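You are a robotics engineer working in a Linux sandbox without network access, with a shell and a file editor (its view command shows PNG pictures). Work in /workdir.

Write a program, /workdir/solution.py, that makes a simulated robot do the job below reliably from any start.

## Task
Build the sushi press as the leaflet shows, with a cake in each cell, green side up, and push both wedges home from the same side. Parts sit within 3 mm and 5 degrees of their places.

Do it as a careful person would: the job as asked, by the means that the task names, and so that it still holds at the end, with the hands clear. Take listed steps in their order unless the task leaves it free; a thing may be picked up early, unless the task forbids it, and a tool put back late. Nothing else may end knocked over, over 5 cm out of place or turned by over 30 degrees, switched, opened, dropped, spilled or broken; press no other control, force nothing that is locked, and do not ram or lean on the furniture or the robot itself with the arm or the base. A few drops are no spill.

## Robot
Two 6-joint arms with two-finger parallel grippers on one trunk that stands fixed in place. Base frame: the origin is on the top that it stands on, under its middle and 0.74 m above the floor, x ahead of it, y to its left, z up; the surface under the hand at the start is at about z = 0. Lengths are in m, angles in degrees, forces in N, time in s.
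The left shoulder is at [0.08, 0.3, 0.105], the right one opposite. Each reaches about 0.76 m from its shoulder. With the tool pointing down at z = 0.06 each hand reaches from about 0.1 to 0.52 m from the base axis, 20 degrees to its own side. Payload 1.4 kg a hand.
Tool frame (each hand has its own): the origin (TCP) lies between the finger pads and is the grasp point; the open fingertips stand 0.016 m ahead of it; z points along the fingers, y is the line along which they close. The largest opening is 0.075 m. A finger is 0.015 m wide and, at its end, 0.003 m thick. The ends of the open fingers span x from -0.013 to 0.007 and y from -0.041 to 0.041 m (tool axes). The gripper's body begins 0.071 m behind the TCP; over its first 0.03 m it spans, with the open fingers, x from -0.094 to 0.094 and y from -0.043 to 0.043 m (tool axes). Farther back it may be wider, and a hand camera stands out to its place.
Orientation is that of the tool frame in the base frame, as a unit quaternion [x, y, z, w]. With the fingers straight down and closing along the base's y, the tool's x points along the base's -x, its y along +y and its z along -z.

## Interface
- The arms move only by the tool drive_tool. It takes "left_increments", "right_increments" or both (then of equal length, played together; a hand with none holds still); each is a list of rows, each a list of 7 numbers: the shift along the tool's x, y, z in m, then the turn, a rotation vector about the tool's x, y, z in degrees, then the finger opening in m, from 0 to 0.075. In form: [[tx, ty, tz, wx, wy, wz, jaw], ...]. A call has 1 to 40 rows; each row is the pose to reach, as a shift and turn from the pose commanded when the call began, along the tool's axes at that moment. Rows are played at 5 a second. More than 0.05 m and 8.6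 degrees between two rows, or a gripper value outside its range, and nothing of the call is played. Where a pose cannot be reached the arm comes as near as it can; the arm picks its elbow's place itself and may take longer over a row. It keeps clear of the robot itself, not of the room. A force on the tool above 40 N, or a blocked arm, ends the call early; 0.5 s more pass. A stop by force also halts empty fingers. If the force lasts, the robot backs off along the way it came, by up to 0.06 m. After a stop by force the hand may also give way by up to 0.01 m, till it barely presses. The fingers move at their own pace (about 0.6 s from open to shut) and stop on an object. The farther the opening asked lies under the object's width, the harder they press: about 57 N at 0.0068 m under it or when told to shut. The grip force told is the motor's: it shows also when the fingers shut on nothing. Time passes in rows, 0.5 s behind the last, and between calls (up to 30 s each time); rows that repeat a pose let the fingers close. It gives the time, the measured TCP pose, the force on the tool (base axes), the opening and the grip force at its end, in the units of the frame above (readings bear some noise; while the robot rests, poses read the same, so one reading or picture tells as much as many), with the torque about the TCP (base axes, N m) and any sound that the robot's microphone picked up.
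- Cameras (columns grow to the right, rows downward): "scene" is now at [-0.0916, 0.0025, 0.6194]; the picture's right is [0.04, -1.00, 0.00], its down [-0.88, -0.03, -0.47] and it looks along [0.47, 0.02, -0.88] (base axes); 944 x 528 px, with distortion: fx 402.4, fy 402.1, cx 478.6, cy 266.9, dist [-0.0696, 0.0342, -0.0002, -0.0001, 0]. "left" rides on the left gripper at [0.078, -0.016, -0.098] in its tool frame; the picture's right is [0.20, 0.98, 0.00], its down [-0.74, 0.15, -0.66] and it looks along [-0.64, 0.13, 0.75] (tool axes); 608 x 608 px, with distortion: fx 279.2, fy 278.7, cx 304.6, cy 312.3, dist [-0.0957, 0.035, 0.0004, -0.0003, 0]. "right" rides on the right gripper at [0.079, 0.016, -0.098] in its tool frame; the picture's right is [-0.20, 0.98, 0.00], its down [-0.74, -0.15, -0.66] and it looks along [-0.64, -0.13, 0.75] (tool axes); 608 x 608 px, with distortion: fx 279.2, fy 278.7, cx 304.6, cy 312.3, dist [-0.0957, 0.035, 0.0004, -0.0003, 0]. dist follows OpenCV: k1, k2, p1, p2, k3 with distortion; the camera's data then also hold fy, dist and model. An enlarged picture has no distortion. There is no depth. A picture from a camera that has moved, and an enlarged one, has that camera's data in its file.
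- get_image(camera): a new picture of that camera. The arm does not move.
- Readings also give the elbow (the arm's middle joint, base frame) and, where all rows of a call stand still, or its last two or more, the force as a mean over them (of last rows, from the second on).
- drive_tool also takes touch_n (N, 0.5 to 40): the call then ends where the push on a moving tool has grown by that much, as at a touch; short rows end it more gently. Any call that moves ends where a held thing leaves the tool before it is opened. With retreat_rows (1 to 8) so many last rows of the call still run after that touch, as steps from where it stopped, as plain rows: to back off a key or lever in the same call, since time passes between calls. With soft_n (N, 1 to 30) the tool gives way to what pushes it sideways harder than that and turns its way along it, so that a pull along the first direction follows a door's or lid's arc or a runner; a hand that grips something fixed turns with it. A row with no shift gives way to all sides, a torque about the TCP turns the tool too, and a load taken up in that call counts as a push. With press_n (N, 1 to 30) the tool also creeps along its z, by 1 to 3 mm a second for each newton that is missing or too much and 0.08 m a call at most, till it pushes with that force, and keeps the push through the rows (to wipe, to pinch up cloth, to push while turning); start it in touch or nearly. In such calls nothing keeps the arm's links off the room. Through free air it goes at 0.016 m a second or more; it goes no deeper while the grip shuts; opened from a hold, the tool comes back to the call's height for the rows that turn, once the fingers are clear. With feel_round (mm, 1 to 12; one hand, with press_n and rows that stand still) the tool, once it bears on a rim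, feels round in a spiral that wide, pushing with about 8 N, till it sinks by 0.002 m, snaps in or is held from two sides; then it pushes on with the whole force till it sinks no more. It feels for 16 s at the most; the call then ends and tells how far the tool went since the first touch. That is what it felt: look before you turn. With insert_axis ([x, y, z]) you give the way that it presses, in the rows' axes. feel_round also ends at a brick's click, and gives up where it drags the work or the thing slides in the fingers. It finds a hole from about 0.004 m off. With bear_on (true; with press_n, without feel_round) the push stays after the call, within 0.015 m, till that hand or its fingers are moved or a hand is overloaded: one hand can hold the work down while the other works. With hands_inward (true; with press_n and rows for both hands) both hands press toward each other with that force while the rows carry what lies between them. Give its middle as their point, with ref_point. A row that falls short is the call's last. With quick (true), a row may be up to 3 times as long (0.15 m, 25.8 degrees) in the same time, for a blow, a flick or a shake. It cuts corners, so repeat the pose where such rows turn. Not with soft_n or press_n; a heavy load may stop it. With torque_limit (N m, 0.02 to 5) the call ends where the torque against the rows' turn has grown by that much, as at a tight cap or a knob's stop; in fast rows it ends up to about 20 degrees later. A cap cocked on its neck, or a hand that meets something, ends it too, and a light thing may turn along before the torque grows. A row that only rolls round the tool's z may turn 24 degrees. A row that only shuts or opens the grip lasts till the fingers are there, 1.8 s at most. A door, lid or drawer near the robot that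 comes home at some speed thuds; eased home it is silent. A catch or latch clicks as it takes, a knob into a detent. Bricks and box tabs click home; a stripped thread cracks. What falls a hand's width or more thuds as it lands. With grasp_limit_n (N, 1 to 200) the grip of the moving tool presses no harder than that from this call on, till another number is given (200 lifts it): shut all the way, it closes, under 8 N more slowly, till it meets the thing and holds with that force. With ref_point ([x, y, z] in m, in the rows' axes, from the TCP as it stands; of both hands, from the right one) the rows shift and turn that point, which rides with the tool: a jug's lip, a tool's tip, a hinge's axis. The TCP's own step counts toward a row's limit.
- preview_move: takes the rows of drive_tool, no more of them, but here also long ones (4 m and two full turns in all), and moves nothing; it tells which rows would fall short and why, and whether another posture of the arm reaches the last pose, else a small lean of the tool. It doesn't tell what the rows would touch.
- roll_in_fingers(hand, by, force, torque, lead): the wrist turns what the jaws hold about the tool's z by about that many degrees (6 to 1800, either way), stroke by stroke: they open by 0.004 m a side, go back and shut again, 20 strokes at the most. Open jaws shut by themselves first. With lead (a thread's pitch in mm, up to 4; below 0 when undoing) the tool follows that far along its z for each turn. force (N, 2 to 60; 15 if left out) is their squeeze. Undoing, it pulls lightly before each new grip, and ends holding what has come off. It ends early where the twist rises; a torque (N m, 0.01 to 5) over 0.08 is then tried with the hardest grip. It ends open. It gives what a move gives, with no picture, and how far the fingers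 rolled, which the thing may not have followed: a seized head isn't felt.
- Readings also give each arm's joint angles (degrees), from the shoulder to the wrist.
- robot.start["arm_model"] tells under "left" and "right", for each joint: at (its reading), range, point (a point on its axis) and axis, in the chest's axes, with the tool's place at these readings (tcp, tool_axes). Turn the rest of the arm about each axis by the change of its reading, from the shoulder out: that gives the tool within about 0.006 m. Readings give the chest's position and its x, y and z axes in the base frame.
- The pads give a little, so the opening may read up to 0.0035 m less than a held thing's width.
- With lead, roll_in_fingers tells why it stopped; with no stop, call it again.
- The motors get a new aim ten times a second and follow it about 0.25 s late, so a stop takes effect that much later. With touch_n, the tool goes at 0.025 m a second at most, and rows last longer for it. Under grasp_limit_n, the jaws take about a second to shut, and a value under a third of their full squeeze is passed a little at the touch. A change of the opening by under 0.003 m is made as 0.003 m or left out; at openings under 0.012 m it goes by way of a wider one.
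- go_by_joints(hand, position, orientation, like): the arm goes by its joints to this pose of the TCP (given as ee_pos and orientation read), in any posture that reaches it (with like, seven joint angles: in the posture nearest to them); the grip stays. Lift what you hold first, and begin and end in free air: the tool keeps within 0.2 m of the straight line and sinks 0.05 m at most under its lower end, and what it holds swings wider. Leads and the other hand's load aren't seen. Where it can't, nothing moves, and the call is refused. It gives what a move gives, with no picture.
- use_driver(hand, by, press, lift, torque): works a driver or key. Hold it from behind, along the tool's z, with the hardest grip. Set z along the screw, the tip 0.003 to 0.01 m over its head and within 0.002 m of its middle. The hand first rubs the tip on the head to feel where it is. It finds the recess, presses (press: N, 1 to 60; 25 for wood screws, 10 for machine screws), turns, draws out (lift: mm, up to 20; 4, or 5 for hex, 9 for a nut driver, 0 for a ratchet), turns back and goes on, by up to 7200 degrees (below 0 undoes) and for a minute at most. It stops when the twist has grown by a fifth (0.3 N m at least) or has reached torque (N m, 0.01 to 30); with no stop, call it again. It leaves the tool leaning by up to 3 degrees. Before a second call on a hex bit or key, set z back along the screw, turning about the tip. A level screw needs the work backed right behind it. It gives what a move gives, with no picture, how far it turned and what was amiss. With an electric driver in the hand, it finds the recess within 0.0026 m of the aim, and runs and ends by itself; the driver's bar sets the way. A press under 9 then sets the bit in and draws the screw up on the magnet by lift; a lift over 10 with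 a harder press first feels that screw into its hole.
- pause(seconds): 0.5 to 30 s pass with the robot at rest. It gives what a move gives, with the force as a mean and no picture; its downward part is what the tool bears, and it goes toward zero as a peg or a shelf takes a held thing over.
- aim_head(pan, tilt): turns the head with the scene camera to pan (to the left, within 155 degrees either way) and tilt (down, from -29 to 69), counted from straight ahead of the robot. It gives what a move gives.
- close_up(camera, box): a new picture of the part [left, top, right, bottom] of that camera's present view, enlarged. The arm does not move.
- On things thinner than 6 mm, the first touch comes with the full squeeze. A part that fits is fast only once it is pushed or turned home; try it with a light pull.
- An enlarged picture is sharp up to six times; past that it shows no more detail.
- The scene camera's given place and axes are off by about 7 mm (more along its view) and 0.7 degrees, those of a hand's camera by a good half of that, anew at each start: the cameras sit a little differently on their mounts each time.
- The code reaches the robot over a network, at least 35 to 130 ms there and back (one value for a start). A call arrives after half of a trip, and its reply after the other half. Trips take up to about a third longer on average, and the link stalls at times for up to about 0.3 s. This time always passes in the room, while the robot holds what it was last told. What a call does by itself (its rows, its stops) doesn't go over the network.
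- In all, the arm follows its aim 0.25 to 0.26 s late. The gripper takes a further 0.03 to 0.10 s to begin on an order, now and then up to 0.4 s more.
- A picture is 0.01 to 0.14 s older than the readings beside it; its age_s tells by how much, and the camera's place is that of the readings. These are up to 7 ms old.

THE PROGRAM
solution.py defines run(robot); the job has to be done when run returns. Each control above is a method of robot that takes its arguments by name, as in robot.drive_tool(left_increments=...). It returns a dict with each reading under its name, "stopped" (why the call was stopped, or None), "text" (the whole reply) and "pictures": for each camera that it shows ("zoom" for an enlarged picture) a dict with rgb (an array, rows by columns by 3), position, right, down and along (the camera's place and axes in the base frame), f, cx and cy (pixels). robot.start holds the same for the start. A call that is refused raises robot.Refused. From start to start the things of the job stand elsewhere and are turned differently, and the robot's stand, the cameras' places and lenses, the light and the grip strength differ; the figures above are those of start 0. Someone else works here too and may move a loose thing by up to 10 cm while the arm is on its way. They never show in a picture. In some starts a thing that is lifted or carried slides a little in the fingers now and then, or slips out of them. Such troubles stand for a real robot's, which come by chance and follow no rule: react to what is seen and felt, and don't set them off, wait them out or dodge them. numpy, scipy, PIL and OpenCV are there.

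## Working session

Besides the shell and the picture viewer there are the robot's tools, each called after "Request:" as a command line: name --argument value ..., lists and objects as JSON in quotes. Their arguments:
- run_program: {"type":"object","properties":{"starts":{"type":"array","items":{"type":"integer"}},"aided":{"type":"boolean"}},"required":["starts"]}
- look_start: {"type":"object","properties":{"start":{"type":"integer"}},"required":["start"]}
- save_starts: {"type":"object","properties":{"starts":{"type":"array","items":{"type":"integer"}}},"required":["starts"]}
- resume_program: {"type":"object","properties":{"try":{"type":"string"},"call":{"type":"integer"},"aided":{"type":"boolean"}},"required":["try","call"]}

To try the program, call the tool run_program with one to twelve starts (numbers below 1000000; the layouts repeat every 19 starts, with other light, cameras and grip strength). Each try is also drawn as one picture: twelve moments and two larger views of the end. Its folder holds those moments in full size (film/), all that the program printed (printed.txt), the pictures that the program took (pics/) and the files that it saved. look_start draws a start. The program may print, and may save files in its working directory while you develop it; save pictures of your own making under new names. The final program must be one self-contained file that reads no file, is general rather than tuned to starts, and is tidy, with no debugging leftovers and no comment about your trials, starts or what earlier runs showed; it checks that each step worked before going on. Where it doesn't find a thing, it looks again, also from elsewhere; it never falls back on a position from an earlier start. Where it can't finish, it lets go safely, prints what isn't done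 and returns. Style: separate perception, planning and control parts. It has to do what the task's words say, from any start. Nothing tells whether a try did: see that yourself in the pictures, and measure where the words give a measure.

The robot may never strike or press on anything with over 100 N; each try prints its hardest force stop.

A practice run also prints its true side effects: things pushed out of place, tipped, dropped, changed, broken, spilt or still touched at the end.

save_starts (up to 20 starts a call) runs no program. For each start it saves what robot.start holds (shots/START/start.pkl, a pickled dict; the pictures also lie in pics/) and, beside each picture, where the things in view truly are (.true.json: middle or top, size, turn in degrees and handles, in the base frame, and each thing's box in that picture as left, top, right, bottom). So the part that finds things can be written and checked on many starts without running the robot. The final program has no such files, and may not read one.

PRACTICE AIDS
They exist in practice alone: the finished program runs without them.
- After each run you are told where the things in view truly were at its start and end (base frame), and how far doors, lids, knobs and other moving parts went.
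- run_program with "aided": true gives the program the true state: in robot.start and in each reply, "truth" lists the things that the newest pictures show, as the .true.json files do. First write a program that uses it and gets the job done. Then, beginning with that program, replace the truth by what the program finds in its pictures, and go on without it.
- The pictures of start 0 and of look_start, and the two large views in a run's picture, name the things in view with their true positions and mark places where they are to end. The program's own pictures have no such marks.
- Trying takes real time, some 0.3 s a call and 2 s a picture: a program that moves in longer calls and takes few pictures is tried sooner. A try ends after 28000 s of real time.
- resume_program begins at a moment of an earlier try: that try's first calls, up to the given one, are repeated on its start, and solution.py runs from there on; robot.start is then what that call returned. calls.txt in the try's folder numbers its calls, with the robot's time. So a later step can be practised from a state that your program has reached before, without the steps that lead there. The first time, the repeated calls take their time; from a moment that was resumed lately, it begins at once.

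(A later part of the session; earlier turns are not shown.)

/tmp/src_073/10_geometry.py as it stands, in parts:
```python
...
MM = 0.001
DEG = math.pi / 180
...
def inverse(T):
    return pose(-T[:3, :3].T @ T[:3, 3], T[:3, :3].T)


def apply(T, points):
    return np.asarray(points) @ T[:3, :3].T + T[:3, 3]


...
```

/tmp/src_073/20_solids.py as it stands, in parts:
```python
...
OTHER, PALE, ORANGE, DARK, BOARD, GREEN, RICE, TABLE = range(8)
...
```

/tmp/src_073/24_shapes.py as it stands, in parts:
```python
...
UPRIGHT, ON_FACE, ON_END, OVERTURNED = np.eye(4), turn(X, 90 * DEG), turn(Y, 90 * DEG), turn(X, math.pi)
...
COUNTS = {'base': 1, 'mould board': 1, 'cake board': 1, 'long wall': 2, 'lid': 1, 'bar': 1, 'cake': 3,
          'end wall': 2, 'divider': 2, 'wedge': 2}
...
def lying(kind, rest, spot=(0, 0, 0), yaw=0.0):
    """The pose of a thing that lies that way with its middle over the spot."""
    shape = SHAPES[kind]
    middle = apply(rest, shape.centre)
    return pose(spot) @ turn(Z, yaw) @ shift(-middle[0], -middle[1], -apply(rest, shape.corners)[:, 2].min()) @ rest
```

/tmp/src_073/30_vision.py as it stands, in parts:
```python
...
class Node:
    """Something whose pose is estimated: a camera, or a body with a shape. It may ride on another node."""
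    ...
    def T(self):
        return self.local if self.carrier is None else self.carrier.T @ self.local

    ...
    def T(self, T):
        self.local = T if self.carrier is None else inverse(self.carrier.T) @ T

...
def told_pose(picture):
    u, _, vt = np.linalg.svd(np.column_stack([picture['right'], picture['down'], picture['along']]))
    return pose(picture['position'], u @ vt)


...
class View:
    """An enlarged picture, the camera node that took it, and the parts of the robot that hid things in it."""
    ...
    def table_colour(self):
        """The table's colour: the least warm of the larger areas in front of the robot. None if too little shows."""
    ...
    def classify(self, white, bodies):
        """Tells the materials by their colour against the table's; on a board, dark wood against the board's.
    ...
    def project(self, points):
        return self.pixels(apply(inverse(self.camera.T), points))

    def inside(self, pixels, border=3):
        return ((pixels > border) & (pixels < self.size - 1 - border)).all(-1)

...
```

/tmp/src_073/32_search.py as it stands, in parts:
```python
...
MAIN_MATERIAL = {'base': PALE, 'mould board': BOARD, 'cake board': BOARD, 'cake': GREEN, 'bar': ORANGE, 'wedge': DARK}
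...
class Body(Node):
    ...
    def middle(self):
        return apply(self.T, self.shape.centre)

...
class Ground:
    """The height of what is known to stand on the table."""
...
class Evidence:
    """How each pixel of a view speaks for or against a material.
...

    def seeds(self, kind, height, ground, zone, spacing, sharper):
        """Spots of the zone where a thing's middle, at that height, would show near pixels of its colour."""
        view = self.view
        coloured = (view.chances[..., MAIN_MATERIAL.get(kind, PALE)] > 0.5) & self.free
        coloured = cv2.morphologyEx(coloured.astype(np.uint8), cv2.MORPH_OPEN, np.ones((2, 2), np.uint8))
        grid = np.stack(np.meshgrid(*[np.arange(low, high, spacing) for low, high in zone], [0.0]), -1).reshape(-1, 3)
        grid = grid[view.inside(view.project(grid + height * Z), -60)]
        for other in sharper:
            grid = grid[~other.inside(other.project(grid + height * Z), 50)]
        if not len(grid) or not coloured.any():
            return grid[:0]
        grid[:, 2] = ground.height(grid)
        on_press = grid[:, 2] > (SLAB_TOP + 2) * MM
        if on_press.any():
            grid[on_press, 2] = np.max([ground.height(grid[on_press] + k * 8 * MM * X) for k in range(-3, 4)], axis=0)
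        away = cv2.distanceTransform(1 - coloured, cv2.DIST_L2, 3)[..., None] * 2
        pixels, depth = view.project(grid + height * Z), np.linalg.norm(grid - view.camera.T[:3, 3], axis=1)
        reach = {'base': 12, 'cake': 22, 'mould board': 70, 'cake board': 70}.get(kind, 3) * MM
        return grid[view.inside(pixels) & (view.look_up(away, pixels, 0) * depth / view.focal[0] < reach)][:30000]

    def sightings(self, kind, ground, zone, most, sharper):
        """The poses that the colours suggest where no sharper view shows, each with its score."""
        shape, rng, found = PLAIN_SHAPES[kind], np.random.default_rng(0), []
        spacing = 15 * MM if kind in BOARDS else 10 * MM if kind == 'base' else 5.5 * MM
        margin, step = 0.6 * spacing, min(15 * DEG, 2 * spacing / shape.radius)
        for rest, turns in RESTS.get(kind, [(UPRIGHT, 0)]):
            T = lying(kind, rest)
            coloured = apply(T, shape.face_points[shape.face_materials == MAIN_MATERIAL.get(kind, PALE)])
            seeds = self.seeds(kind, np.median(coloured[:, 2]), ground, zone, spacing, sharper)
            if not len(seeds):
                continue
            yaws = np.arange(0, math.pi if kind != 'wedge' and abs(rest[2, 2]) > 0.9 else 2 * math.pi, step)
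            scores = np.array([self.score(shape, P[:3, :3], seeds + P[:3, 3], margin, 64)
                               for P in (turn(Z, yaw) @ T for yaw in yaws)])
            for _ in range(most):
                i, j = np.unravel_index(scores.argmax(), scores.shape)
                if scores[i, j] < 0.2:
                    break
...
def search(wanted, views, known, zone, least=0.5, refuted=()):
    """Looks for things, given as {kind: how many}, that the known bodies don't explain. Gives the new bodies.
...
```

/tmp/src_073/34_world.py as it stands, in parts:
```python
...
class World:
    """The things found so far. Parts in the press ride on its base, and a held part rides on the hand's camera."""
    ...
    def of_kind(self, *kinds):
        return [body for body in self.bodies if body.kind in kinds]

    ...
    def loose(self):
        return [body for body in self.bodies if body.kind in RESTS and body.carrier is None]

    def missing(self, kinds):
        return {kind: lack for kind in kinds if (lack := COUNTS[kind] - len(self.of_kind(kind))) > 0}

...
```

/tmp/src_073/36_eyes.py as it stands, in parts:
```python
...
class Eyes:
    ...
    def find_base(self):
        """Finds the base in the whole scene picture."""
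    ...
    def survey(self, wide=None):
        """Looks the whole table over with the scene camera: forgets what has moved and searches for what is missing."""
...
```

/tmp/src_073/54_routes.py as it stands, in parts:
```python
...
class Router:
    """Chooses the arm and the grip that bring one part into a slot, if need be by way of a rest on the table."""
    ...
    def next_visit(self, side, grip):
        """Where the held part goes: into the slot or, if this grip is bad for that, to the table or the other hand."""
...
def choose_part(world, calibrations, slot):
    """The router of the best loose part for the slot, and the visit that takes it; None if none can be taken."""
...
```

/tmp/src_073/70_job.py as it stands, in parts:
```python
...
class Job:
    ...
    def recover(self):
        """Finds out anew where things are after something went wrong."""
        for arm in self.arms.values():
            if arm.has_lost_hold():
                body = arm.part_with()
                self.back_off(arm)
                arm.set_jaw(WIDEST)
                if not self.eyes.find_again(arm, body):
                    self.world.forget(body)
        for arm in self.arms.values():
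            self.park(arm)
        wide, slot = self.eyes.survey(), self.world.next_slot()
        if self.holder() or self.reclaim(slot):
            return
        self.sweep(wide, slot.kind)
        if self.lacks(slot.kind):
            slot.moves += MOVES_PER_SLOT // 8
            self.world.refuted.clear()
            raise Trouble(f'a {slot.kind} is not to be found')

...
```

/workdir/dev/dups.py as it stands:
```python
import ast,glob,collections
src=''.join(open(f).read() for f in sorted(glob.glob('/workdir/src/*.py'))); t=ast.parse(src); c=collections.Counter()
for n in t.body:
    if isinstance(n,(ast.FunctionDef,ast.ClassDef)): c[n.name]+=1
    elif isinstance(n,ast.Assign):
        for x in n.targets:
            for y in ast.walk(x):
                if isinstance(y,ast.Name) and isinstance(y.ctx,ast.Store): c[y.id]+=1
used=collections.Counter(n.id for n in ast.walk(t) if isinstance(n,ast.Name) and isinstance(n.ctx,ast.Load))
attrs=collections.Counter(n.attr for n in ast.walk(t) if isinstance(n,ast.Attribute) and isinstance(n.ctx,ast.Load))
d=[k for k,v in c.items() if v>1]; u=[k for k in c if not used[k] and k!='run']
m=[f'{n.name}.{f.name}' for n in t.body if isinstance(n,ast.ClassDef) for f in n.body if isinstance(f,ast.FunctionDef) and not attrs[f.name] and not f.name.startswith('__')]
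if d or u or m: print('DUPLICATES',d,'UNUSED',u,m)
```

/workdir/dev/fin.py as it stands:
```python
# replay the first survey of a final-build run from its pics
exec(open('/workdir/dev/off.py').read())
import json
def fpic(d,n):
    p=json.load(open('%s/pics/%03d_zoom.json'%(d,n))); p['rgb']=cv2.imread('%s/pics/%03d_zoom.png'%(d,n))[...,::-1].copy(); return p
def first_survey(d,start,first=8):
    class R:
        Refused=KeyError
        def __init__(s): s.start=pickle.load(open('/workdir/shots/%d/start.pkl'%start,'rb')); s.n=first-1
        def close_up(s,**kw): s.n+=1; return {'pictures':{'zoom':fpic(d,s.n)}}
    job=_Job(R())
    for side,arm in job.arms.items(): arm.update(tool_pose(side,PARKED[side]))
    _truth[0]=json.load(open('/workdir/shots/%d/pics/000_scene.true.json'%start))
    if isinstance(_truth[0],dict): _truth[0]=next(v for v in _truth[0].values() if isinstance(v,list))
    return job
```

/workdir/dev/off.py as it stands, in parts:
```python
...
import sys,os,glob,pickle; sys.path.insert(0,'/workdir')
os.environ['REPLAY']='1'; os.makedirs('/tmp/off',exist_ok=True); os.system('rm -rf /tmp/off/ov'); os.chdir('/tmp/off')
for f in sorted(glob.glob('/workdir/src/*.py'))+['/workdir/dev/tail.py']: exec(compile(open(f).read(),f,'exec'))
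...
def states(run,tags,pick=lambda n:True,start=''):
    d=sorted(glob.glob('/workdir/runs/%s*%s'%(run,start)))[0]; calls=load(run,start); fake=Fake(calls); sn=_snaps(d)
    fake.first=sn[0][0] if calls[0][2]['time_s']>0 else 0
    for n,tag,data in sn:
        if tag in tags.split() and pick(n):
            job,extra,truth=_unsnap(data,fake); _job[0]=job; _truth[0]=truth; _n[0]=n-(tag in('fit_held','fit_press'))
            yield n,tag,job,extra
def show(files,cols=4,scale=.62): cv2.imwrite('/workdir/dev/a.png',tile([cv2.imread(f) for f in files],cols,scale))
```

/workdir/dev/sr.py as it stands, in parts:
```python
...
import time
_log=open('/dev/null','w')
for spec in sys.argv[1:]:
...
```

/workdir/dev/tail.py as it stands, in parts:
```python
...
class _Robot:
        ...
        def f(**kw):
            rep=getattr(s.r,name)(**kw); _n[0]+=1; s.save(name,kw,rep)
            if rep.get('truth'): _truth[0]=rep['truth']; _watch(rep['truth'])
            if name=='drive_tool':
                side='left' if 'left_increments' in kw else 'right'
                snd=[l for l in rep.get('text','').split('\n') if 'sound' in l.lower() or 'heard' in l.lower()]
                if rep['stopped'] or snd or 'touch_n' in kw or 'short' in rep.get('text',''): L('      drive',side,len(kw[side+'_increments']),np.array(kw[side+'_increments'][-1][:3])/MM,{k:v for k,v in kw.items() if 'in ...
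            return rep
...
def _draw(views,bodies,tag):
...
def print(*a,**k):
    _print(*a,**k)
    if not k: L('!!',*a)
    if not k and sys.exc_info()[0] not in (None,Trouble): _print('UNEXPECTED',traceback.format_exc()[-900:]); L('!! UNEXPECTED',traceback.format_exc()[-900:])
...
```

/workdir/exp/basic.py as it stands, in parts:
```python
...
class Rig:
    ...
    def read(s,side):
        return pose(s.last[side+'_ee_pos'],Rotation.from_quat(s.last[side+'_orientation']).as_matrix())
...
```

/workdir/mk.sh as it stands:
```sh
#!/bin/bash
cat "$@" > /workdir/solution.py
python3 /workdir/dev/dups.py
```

```bash
cd /workdir && cat > /tmp/t3.py <<'EOF'
exec(open('/workdir/dev/fin.py').read())
d='/workdir/runs/073_start168'
ims=[cv2.resize(fpic(d,n)['rgb'][...,::-1],None,fx=.5,fy=.5) for n in (894,895,896,897,898)]
import time
pics=[fpic(d,n) for n in (894,895,896,897,898)]
cam=Node(told_pose(pics[-1]))
views=[View(p,Node(told_pose(p)),[],4*MM) for p in pics]
white=views[-1].table_colour(); print('white',white)
spot=np.array([0.199,-0.088,0.015])
out=[]
for v in views:
    v.classify(white,[])
    u=v.project(spot); print(u,v.inside(u))
    if v.inside(u):
        c=(u/2).astype(int); r=45
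        crop=v.rgb[max(0,2*c[1]-2*r):2*c[1]+2*r,max(0,2*c[0]-2*r):2*c[0]+2*r,::-1]
        ch=v.chances[max(0,c[1]-r):c[1]+r,max(0,c[0]-r):c[0]+r]
        m=(255*ch[...,[TABLE,GREEN,RICE]]).astype(np.uint8)
        out+=[cv2.resize(crop,(360,360)),cv2.resize(m,(360,360),interpolation=0)]
d='/workdir/runs/073_start166'
for n in (991,993): 
    im=fpic(d,n)['rgb'][...,::-1]; out.append(cv2.resize(im,(640,360)))
cv2.imwrite('/workdir/dev/a.png',np.vstack([np.hstack(out[:4])[:,:1280] if len(out)>=6 else cv2.resize(np.hstack(out[:2]),(1280,640)),np.hstack(out[-2:])]))
t=time.time()
zone=np.array([(0.1,0.3),(-0.2,0.0)])
for v in views:
    ev=Evidence(v,[],False)
    print([(round(s,2),(T[:3,3]/MM).round(),round(T[2,2])) for s,k,T in ev.sightings('cake',Ground([]),zone,4,[])])
print(time.time()-t)
EOF
python /tmp/t3.py
```

```text
white [131.3 127.  123.8]
   0    0 #0 !! white [131.3 127.  123.8]
[135.2 143.4] True
   0    0 #0 !! [135.2 143.4] True
[986.2  98.9] False
   1    0 #0 !! [986.2  98.9] False
[187.1 617.8] False
   1    0 #0 !! [187.1 617.8] False
[1045.2  554.3] False
   1    0 #0 !! [1045.2  554.3] False
[509.3 305.2] True
   1    0 #0 !! [509.3 305.2] True
[]
   1    0 #0 !! []
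[]
   1    0 #0 !! []
[]
   1    0 #0 !! []
[]
   1    0 #0 !! []
[]
   1    0 #0 !! []
0.1212301254272461
   1    0 #0 !! 0.1212301254272461
```

View /workdir/dev/a.png

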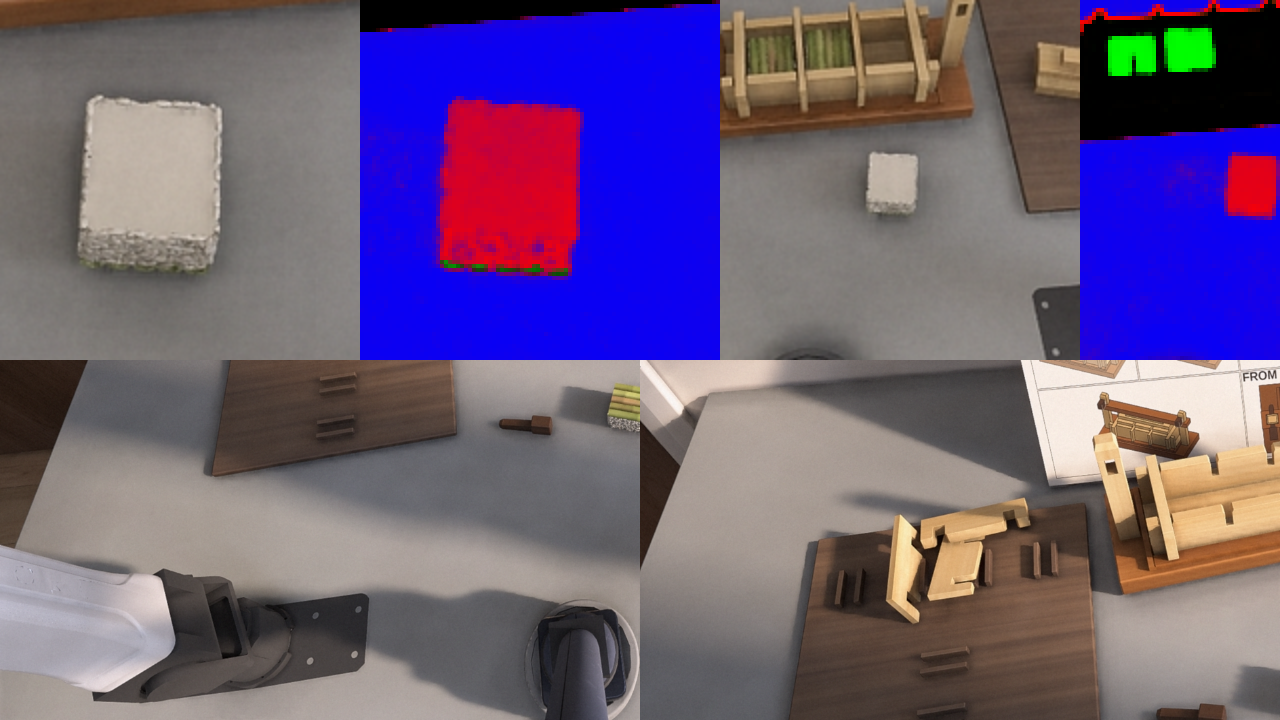

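```bash
cd /workdir && python - <<'EOF'
from dev.ed import sub
sub('src/32_search.py',
'''    def seeds(self, kind, height, ground, zone, spacing, sharper):
        """Spots of the zone where a thing's middle, at that height, would show near pixels of its colour."""
        view = self.view
        coloured = (view.chances[..., MAIN_MATERIAL.get(kind, PALE)] > 0.5) & self.free
''','''    def seeds(self, kind, material, height, ground, zone, spacing, sharper):
        """Spots of the zone where a thing's middle, at that height, would show near pixels of that material."""
        view = self.view
        coloured = (view.chances[..., material] > 0.5) & self.free
''',
'''            coloured = apply(T, shape.face_points[shape.face_materials == MAIN_MATERIAL.get(kind, PALE)])
            seeds = self.seeds(kind, np.median(coloured[:, 2]), ground, zone, spacing, sharper)
''','''            material = RICE if kind == 'cake' and rest is OVERTURNED else MAIN_MATERIAL.get(kind, PALE)
            coloured = apply(T, shape.face_points[shape.face_materials == material])
            seeds = self.seeds(kind, material, np.median(coloured[:, 2]), ground, zone, spacing, sharper)
''')
sub('src/70_job.py',"f'a {slot.kind} is not to be found'","f'the {slot.kind} is not to be found'")
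EOF
cat > /tmp/t4.py <<'EOF'
exec(open('/workdir/dev/fin.py').read())
print=_print
import time
d='/workdir/runs/073_start168'
def mkviews(ns):
    pics=[fpic(d,n) for n in ns]
    vs=[View(p,Node(told_pose(p)),[],4*MM) for p in pics]
    white=vs[-1].table_colour()
    for v in vs: v.classify(white,[])
    return vs
views=mkviews((894,895,896,897,898))
zone=np.array([(0.1,0.26),(-0.3,0.2)])
for v in views:
    print([(round(s,2),(T[:3,3]/MM).round(),round(T[2,2])) for s,k,T in Evidence(v,[],False).sightings('cake',Ground([]),zone,4,[])])
t=time.time()
for b in search({'cake':1},views,[],zone,0.0): print('found',b.middle()/MM,b.T[2,2],'q',b.quality,'agree',b.agreement,time.time()-t)
_job[0]=type('J',(),{'world':World(),'rig':type('R',(),{'readings':{}})})
_job[0].world.bodies=[b]; _draw(views[:1],[b],'s')
spot=np.array([0.199,-0.088,0.015])
for n in (785,795,807,810,814,817,833,838,846,851,855,858,867,874,885,888,907,912,916,924,930,934,942,947,953,963,966,973):
    p=fpic(d,n); v=View(p,Node(told_pose(p)),[],4*MM,True)
    dist=np.linalg.norm(spot-v.camera.T[:3,3])
    if dist<0.33 and apply(inverse(v.camera.T),spot)[2]>0.05 and v.inside(v.project(spot),50):
        w=v.table_colour()
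        if w is None: continue
        v.classify(w,[])
        for b in search({'cake':1},[v],[],spot[:2,None]+(-0.06,0.06),0.0): print(n,'%.2f'%dist,b.middle()/MM,round(b.T[2,2]),'q %.2f agree %.2f'%(b.quality,b.agreement)); _draw([v],[b],'h%d'%n)
fs=sorted(glob.glob('/tmp/off/ov/*.jpg'))[:6]; show(fs,3,.6)
EOF
timeout 200 python /tmp/t4.py; sed -n '/^def cake/,/^$/p' src/24_shapes.py | head -30; grep -n "crispness" src/*.py
```

```text
[(0.8, array([199., -75.,  30.]), -1), (0.7, array([214., -79.,  30.]), -1), (0.72, array([208., -74.,  30.]), -1), (0.72, array([203., -76.,  30.]), -1)]
[(0.44, array([214., -27.,  30.]), -1), (0.43, array([198., -25.,  30.]), -1), (0.4, array([150., -10.,  30.]), -1), (0.43, array([201., -28.,  30.]), -1)]
[]
[]
[(0.78, array([204., -74.,  30.]), -1), (0.72, array([209., -75.,  30.]), -1), (0.74, array([199., -77.,  30.]), -1), (0.73, array([207., -76.,  30.]), -1)]
found [198.8 -76.8  14.7] -0.9999935439385389 q 0.796082031307041 agree 0.820854103428391 0.9404053688049316
814 0.26 [197.3 -89.9  14.2] -1 q 0.57 agree 0.57
924 0.33 [ 202.7 -105.9   14.4] -1 q 0.44 agree 0.39
def cake_solids():
    angles = (np.arange(12) + 0.5) * math.pi / 6
    stalks = [prism(zip(8.72 * k + 4.3 * np.cos(angles), 25.55 + 4.25 * np.sin(angles)), both(24.3), GREEN)
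              for k in range(-2, 3)]
    return [block(both(22.3), both(24.6), (0, 23), RICE)] + stalks

src/20_solids.py:50:    def __init__(self, solids, spacing=None, crispness=1.0):
src/20_solids.py:51:        self.solids, self.crispness = solids, crispness
src/24_shapes.py:80:          'cake': Shape(cake_solids(), 2 * MM, crispness=0.8),
src/24_shapes.py:110:    return Shape(solids, 2 * MM, cake.crispness)
src/30_vision.py:434:    hits = np.concatenate([trace.pull(trace.linearise()[0], width)[2] / trace.body.shape.crispness for trace in traces])
```

View /workdir/dev/a.png

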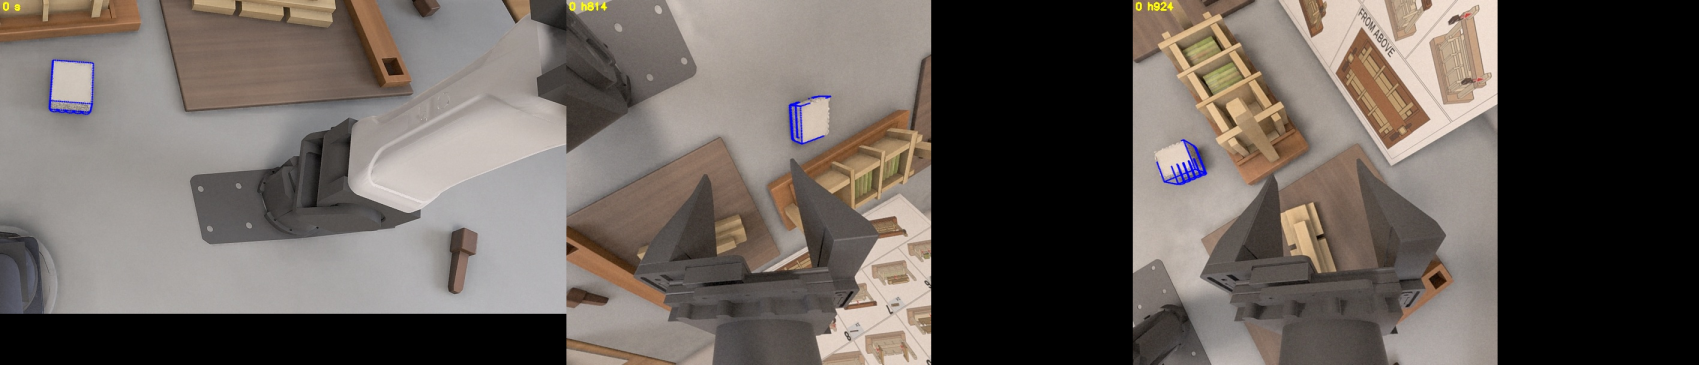

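```bash
cd /workdir && sed -n 200,365p src/54_routes.py
```

```text
    def _onward_guess(self, rest, parts):
        """For parts that all lie as `rest` does: the price of the direct route, were there room to take them."""
        held, guess = rest @ self.grip_poses, np.full(len(parts), np.inf)
        usable = (hand_bottom(held) > LOWEST) & (-held[:, 2, 2] > math.cos(STEEPEST))
        for side in SIDES:
            served = set()
            for i in finite_order(np.where(usable, self.grip_costs + self.seat_strains[side], np.inf))[:150]:
                grip = self.grips[i]
                if grip.attitude not in served and self.seat(side, grip):
                    served.add(grip.attitude)
                    price = grip.cost + self.seat(side, grip).cost
                    guess = np.minimum(guess, price + strain(self.calibrations[side], parts @ grip.T, 30 * MM * Z))
        return guess

    def relay_guesses(self, side, grip):
        poses, prices, onwards = self.relays
        usable = np.nonzero(poses[:, 2, :3] @ grip.T[:3, 2] < -math.cos(STEEPEST))[0]
        tools, guesses = poses[usable] @ grip.T, np.full(len(poses), np.inf)
        guesses[usable] = np.where(hand_bottom(tools) > LOWEST,
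                                   strain(self.calibrations[side], tools, 30 * MM * Z), np.inf)
        return guesses + prices + onwards

    def relay(self, side, grip, patience=8):
        """The price from here on and the visit that sets the held part down best."""
        poses, _, onwards = self.relays
        guesses, best, chosen = self.relay_guesses(side, grip), math.inf, None
        for j in finite_order(guesses):
            if guesses[j] > best - 1.5 or patience < 0:
                break
            patience -= 1 if chosen else 0.2
            put = self.visit(side, grip, poses[j], (1.8, 3, 5, 8))
            if put:
                if j not in self.onwards:
                    self.onwards[j] = min(self.direct(poses[j], 10)[0], onwards[j] + 5)
                price = guesses[j] - onwards[j] + put.cost + self.onwards[j]
                if price < best:
                    best, chosen = price, put
        return best, chosen

    def lay_aside(self, side, grip):
        """For a part too askew in the fingers to be set down level: a visit that lowers it to the table as it is."""
        poses, prices, _ = self.relays
        for spot in poses[finite_order(prices)[::40][:60], :3, 3]:
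            tool = frame(spot, -Z, unit(np.cross(-Z, ARM_FOOT[side] - spot)))
            part = tool @ inverse(grip.T)
            part = moved(part, -min(apply(part, self.body.shape.corners)[:, 2].min(), hand_bottom(tool) - 4 * MM) * Z)
            roomy = self.spaces[side].gap([(moved(part, 12 * MM * Z), PART_CLOUDS[self.body.kind])]) > 10 * MM
            visit = roomy and self.visit(side, grip, part, (3, 5, 8))
            if visit:
                return visit
        return None

    def relay_floors(self):
        """For each grip, the least that setting the part down and going on from there could cost."""
        poses, prices, onwards = self.relays
        floors = np.full(len(self.grips), np.inf)
        _, examples, attitudes = np.unique(poses[:, 2].round(4), return_index=True, return_inverse=True, axis=0)
        for attitude, example in enumerate(examples):
            tools = poses[example] @ self.grip_poses
            usable = (hand_bottom(tools) > LOWEST) & (-tools[:, 2, 2] > math.cos(STEEPEST))
            floors[usable] = np.minimum(floors[usable], (prices + onwards)[attitudes == attitude].min())
        return floors

    def by_relay(self):
        """The price and the first visit of the best route that has a rest between."""
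        options, best, chosen, floors = [], math.inf, None, self.relay_floors
        for side in SIDES:
            rough, served = self.take_strains(side, self.body.T), {}
            for i in finite_order(rough + floors)[:600]:
                grip = self.grips[i]
                known = served.get(grip.attitude, (math.inf,))[0]
                take = rough[i] + floors[i] < known - 0.5 and self.take(side, grip, self.body.T)
                if take and rough[i] + floors[i] + take.cost < known:
                    served[grip.attitude] = rough[i] + floors[i] + take.cost, rough[i] + take.cost, take
            options += [(price + self.relay_guesses(side, take.grip).min(initial=math.inf), price, take)
                        for _, price, take in served.values()]
        for guess, price, take in sorted(options, key=lambda option: option[0])[:5]:
            if guess < best - 1.5:
                total = price + self.relay(take.side, take.grip)[0]
                best, chosen = (total, take) if total < best else (best, chosen)
        return best, chosen

    def improvise(self):
        """For a part that no listed grip takes well: varies the grips, skewing them too, till one has room."""
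        rng, part, ranked = np.random.default_rng(0), self.body.T, []
        upright = [grip for grip in self.grips if (part @ grip.T)[2, 2] < -0.45]
        for scale, count in ((1.7, 1500), (1, 250), (0.7, 200), (0.5, 200), (0.3, 150), (0.2, 150)):
            parents = [(side, grip) for _, side, grip in ranked[:12]] or list(itertools.product(SIDES, upright))
            for i in rng.integers(len(parents), size=count):
                side, grip = parents[i][0], parents[i][1].varied(rng, scale)
                ranked.append((self._shortfall(side, grip), side, grip))
            ranked.sort(key=lambda entry: entry[0])
        takes = [(price, self.take(side, grip, part)) for price, side, grip in ranked[:30] if price < math.inf]
        return cheapest((math.inf, None), *((price + take.cost, take) for price, take in takes if take))[1]

    def _shortfall(self, side, grip):
        """The price of taking the part with a grip, which goes on rising where the hand would collide."""
        calibration, T = self.calibrations[side], self.body.T @ grip.T
        price = grip.cost + strain(calibration, T[None], 2 * FIRST_LIFT * Z)[0]
        for clearance in TAKING_CLEARANCES if price < math.inf else ():
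            jaw = min(grip.width + 2 * clearance * MM, WIDEST)
            if grip.own_gap(jaw, calibration.mount()) > 2 * MM:
                gap = Mover(calibration, self.spaces[side], jaw).gap(calibration.rough_joints(T))
                return price + 2 * tightness(max(gap, TIGHTEST)) + max(TIGHTEST - gap, 0) / (0.4 * MM)
        return math.inf

    def guess(self):
        """A quick guess at the price of the route."""
        prices = [(self.take_strains(side, self.body.T) + self.seat_strains[side]).min() for side in SIDES]
        return min(3 * RELAY_PRICE, *prices)

    def next_visit(self, side, grip):
        """Where the held part goes: into the slot or, if this grip is bad for that, to the table or the other hand."""
        seat = self.seat(side, grip)
        best = seat.cost if seat else math.inf, seat
        if best[0] > 2.5 * RELAY_PRICE:
            best = cheapest(best, self.relay(side, grip))
        return cheapest(best, handover(self, side, grip, best[0]))[1] or self.lay_aside(side, grip)


def choose_part(world, calibrations, slot):
    """The router of the best loose part for the slot, and the visit that takes it; None if none can be taken."""
    bodies = [body for body in world.loose() if body.kind == slot.kind]
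    bodies = [body for body in bodies if world.on_press(body)] or bodies
    slots = [slot] + [s for s in world.slots if s.kind == slot.kind and s is not slot and not s.body]
    routers = [[Router(world, calibrations, body, s) for s in slots] for body in bodies]
    guesses = [[router.guess() for router in row] for row in routers]
    order = sorted(itertools.permutations(range(len(bodies))),
                   key=lambda p: sum(guesses[i][k] for k, i in enumerate(p)))
    for router in dict.fromkeys(routers[p[0]][0] for p in order if p):
        best = router.direct(router.body.T)
        if best[0] > 2.5 * RELAY_PRICE:
            best = cheapest(best, router.by_relay())
        visit = cheapest(best, by_handover(router, best[0]))[1]
        if visit is None or visit.cost > 3.5:
            rival = router.improvise()
            visit = rival if rival and (visit is None or rival.cost < visit.cost - 1) else visit
        if visit:
            return router, visit
    return None


def wedge_squeeze(world, calibrations, slot, further=0.0):
    """The visit in which one finger bears on a post's back while the other pushes the wedge to its depth, or further.

    The opening then sets the depth, which the arm alone could not do as finely. The hand stands a little
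    short, so that the finger behind the post is sure to touch it.
    """
    base, visits = world.base.T, []
    home, away, space = base @ slot.local, 30 * MM * Z, Space(world.obstacles(without=slot.body))
    for lean, price in ((12, 0), (9, 1), (16, 1)):
        along, closing = apply(turn(X, lean * DEG), np.array([-Z, Y]))
        tip = np.array([slot.local[0, 3], POST_HALF[1] * MM, POST_SHOULDER * MM]) + 8 * MM * along
        jaw = (tip[1] - slot.local[1, 3] - SHAPES['wedge'].low[1] - further) / closing[1]
        pads = tip - (jaw / 2 + 1.3 * MM) * closing - 8 * MM * along
        for side, sign, sway in itertools.product(SIDES, (1, -1), (0, 15, -15, 30, -30)):
            T = base @ frame(pads, along, sign * closing)
            T = T @ shift(z=4 * MM) @ turn(Y, sway * DEG) @ shift(z=-4 * MM) @ OFF_PAD
            cost = price + abs(sway) / 10 + strain(calibrations[side], T[None], away)[0]
            if cost < math.inf:
                cost += tightness(Mover(calibrations[side], space, WIDEST).gap(calibrations[side].rough_joints(T)))
            visits.append(Visit(side, Grip('wedge', inverse(home) @ T, jaw), home, WIDEST, away, cost))
    return min(visits, key=lambda visit: visit.cost)
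```

```bash
cd /workdir && nproc && cat > /tmp/t5.py <<'EOF'
import sys
exec(open('/workdir/dev/fin.py').read().replace("os.system('rm -rf /tmp/off/ov');",""))
print=_print; _log=open('/dev/null','w'); _draw=lambda *a:None
import time
for d in sys.argv[1:]:
    t=time.time()
    first=min(int(f.split('/')[-1].split('_')[0]) for f in glob.glob(d+'/pics/*_zoom.json'))
    job=first_survey(d,0,first)
    try:
        job.eyes.survey(job.eyes.find_base())
        print(d[-12:],job.world.missing(COUNTS),[(round(b.T[2,2],1),round(b.quality,2)) for b in job.world.of_kind('cake')],'%.0fs'%(time.time()-t),flush=True)
    except Exception as e: print(d[-12:],'ERR',repr(e))
EOF
cat > /tmp/t6.py <<'EOF'
exec(open('/workdir/dev/off.py').read())
print=_print
import time
k=0
for n,tag,job,extra in states('071','pick'):
    slot=extra[0]
    if slot.name!='right cake': continue
    w=job.world; cake=[b for b in w.loose() if b.kind=='cake'][0]
    cake.T=lying('cake',OVERTURNED,w.home+(-0.128,-0.05,0),-99*DEG); cake.failed_grips=(); cake.rested=()
    for step in range(5):
        t=time.time(); r=choose_part(w,job.calibrations,slot)
        if not r: break
        v=Router(w,job.calibrations,cake,slot).next_visit(r[1].side,r[1].grip)
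        while v and v.taker: v=Router(w,job.calibrations,cake,slot).next_visit(v.taker.side,v.taker.grip)
        if not v or v.drop is not None: break
        cake.T=v.part; cake.rested+=(v.part,); print('  rest up',cake.T[2,:3].round(1),'%.0fs'%(time.time()-t))
    print('END',v and v.drop); break
EOF
export OMP_NUM_THREADS=1 OPENBLAS_NUM_THREADS=1
(timeout 100 python /tmp/t6.py > /tmp/t6.out 2>&1 &) ; ls -d /workdir/runs/07[23]_start* | timeout 130 xargs -P $(nproc) -n 2 python /tmp/t5.py 2>&1 | tail -30; cat /tmp/t6.out | cut -c1-170
```

```text
2
072_start153 {} [(np.float64(1.0), 0.86), (np.float64(1.0), 0.76), (np.float64(1.0), 0.69)] 34s
072_start154 {'bar': 1} [(np.float64(1.0), 0.79), (np.float64(1.0), 0.74), (np.float64(1.0), 0.66)] 28s
072_start155 {'wedge': 1} [(np.float64(1.0), 0.74), (np.float64(1.0), 0.72), (np.float64(1.0), 0.65)] 39s
   6  676 #385 PICK right cake left w45 tilt 45 cam-low jaw 71 g3.2 c0.0 drop None at [223.7 -25.5  25.5] 
  10  676 #385 PUT left w45 tilt 45 cam-high jaw 61 g3.2 c1.0 drop None at [134.3 -22.7  41.4]
  rest up [0. 1. 0.] 9s
  15  676 #385 PICK right cake left w45 tilt 15 cam-high jaw 71 g0.7 c0.0 drop None at [120.1 -30.9  28.1] 
  19  676 #385 PUT left w45 tilt 15 cam-high jaw 61 g0.7 c0.0 drop None at [197.8  76.8  28.1]
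  rest up [0. 1. 0.] 9s
  25  676 #385 PICK right cake left w45 tilt 30 cam-high jaw 63 g1.6 c0.1 drop None at [200.7  81.8  27.3] 
  29  676 #385 PUT left w45 tilt 60 cam-low jaw 55 g1.6 c14.7 drop 0.031 at [368.5 -40.1  85.3]
END 0.031
```

```bash
cd /workdir && pkill -f /tmp/t5.py; ./mk.sh src/*.py && python -c "import ast;ast.parse(open('solution.py').read())" && awk 'length>120' solution.py | wc -l && diff final_073.txt solution.py | grep -c '^>'; cp solution.py final_074.txt; rm -rf /tmp/src_074; cp -r src /tmp/src_074
```

```text
0
7
```

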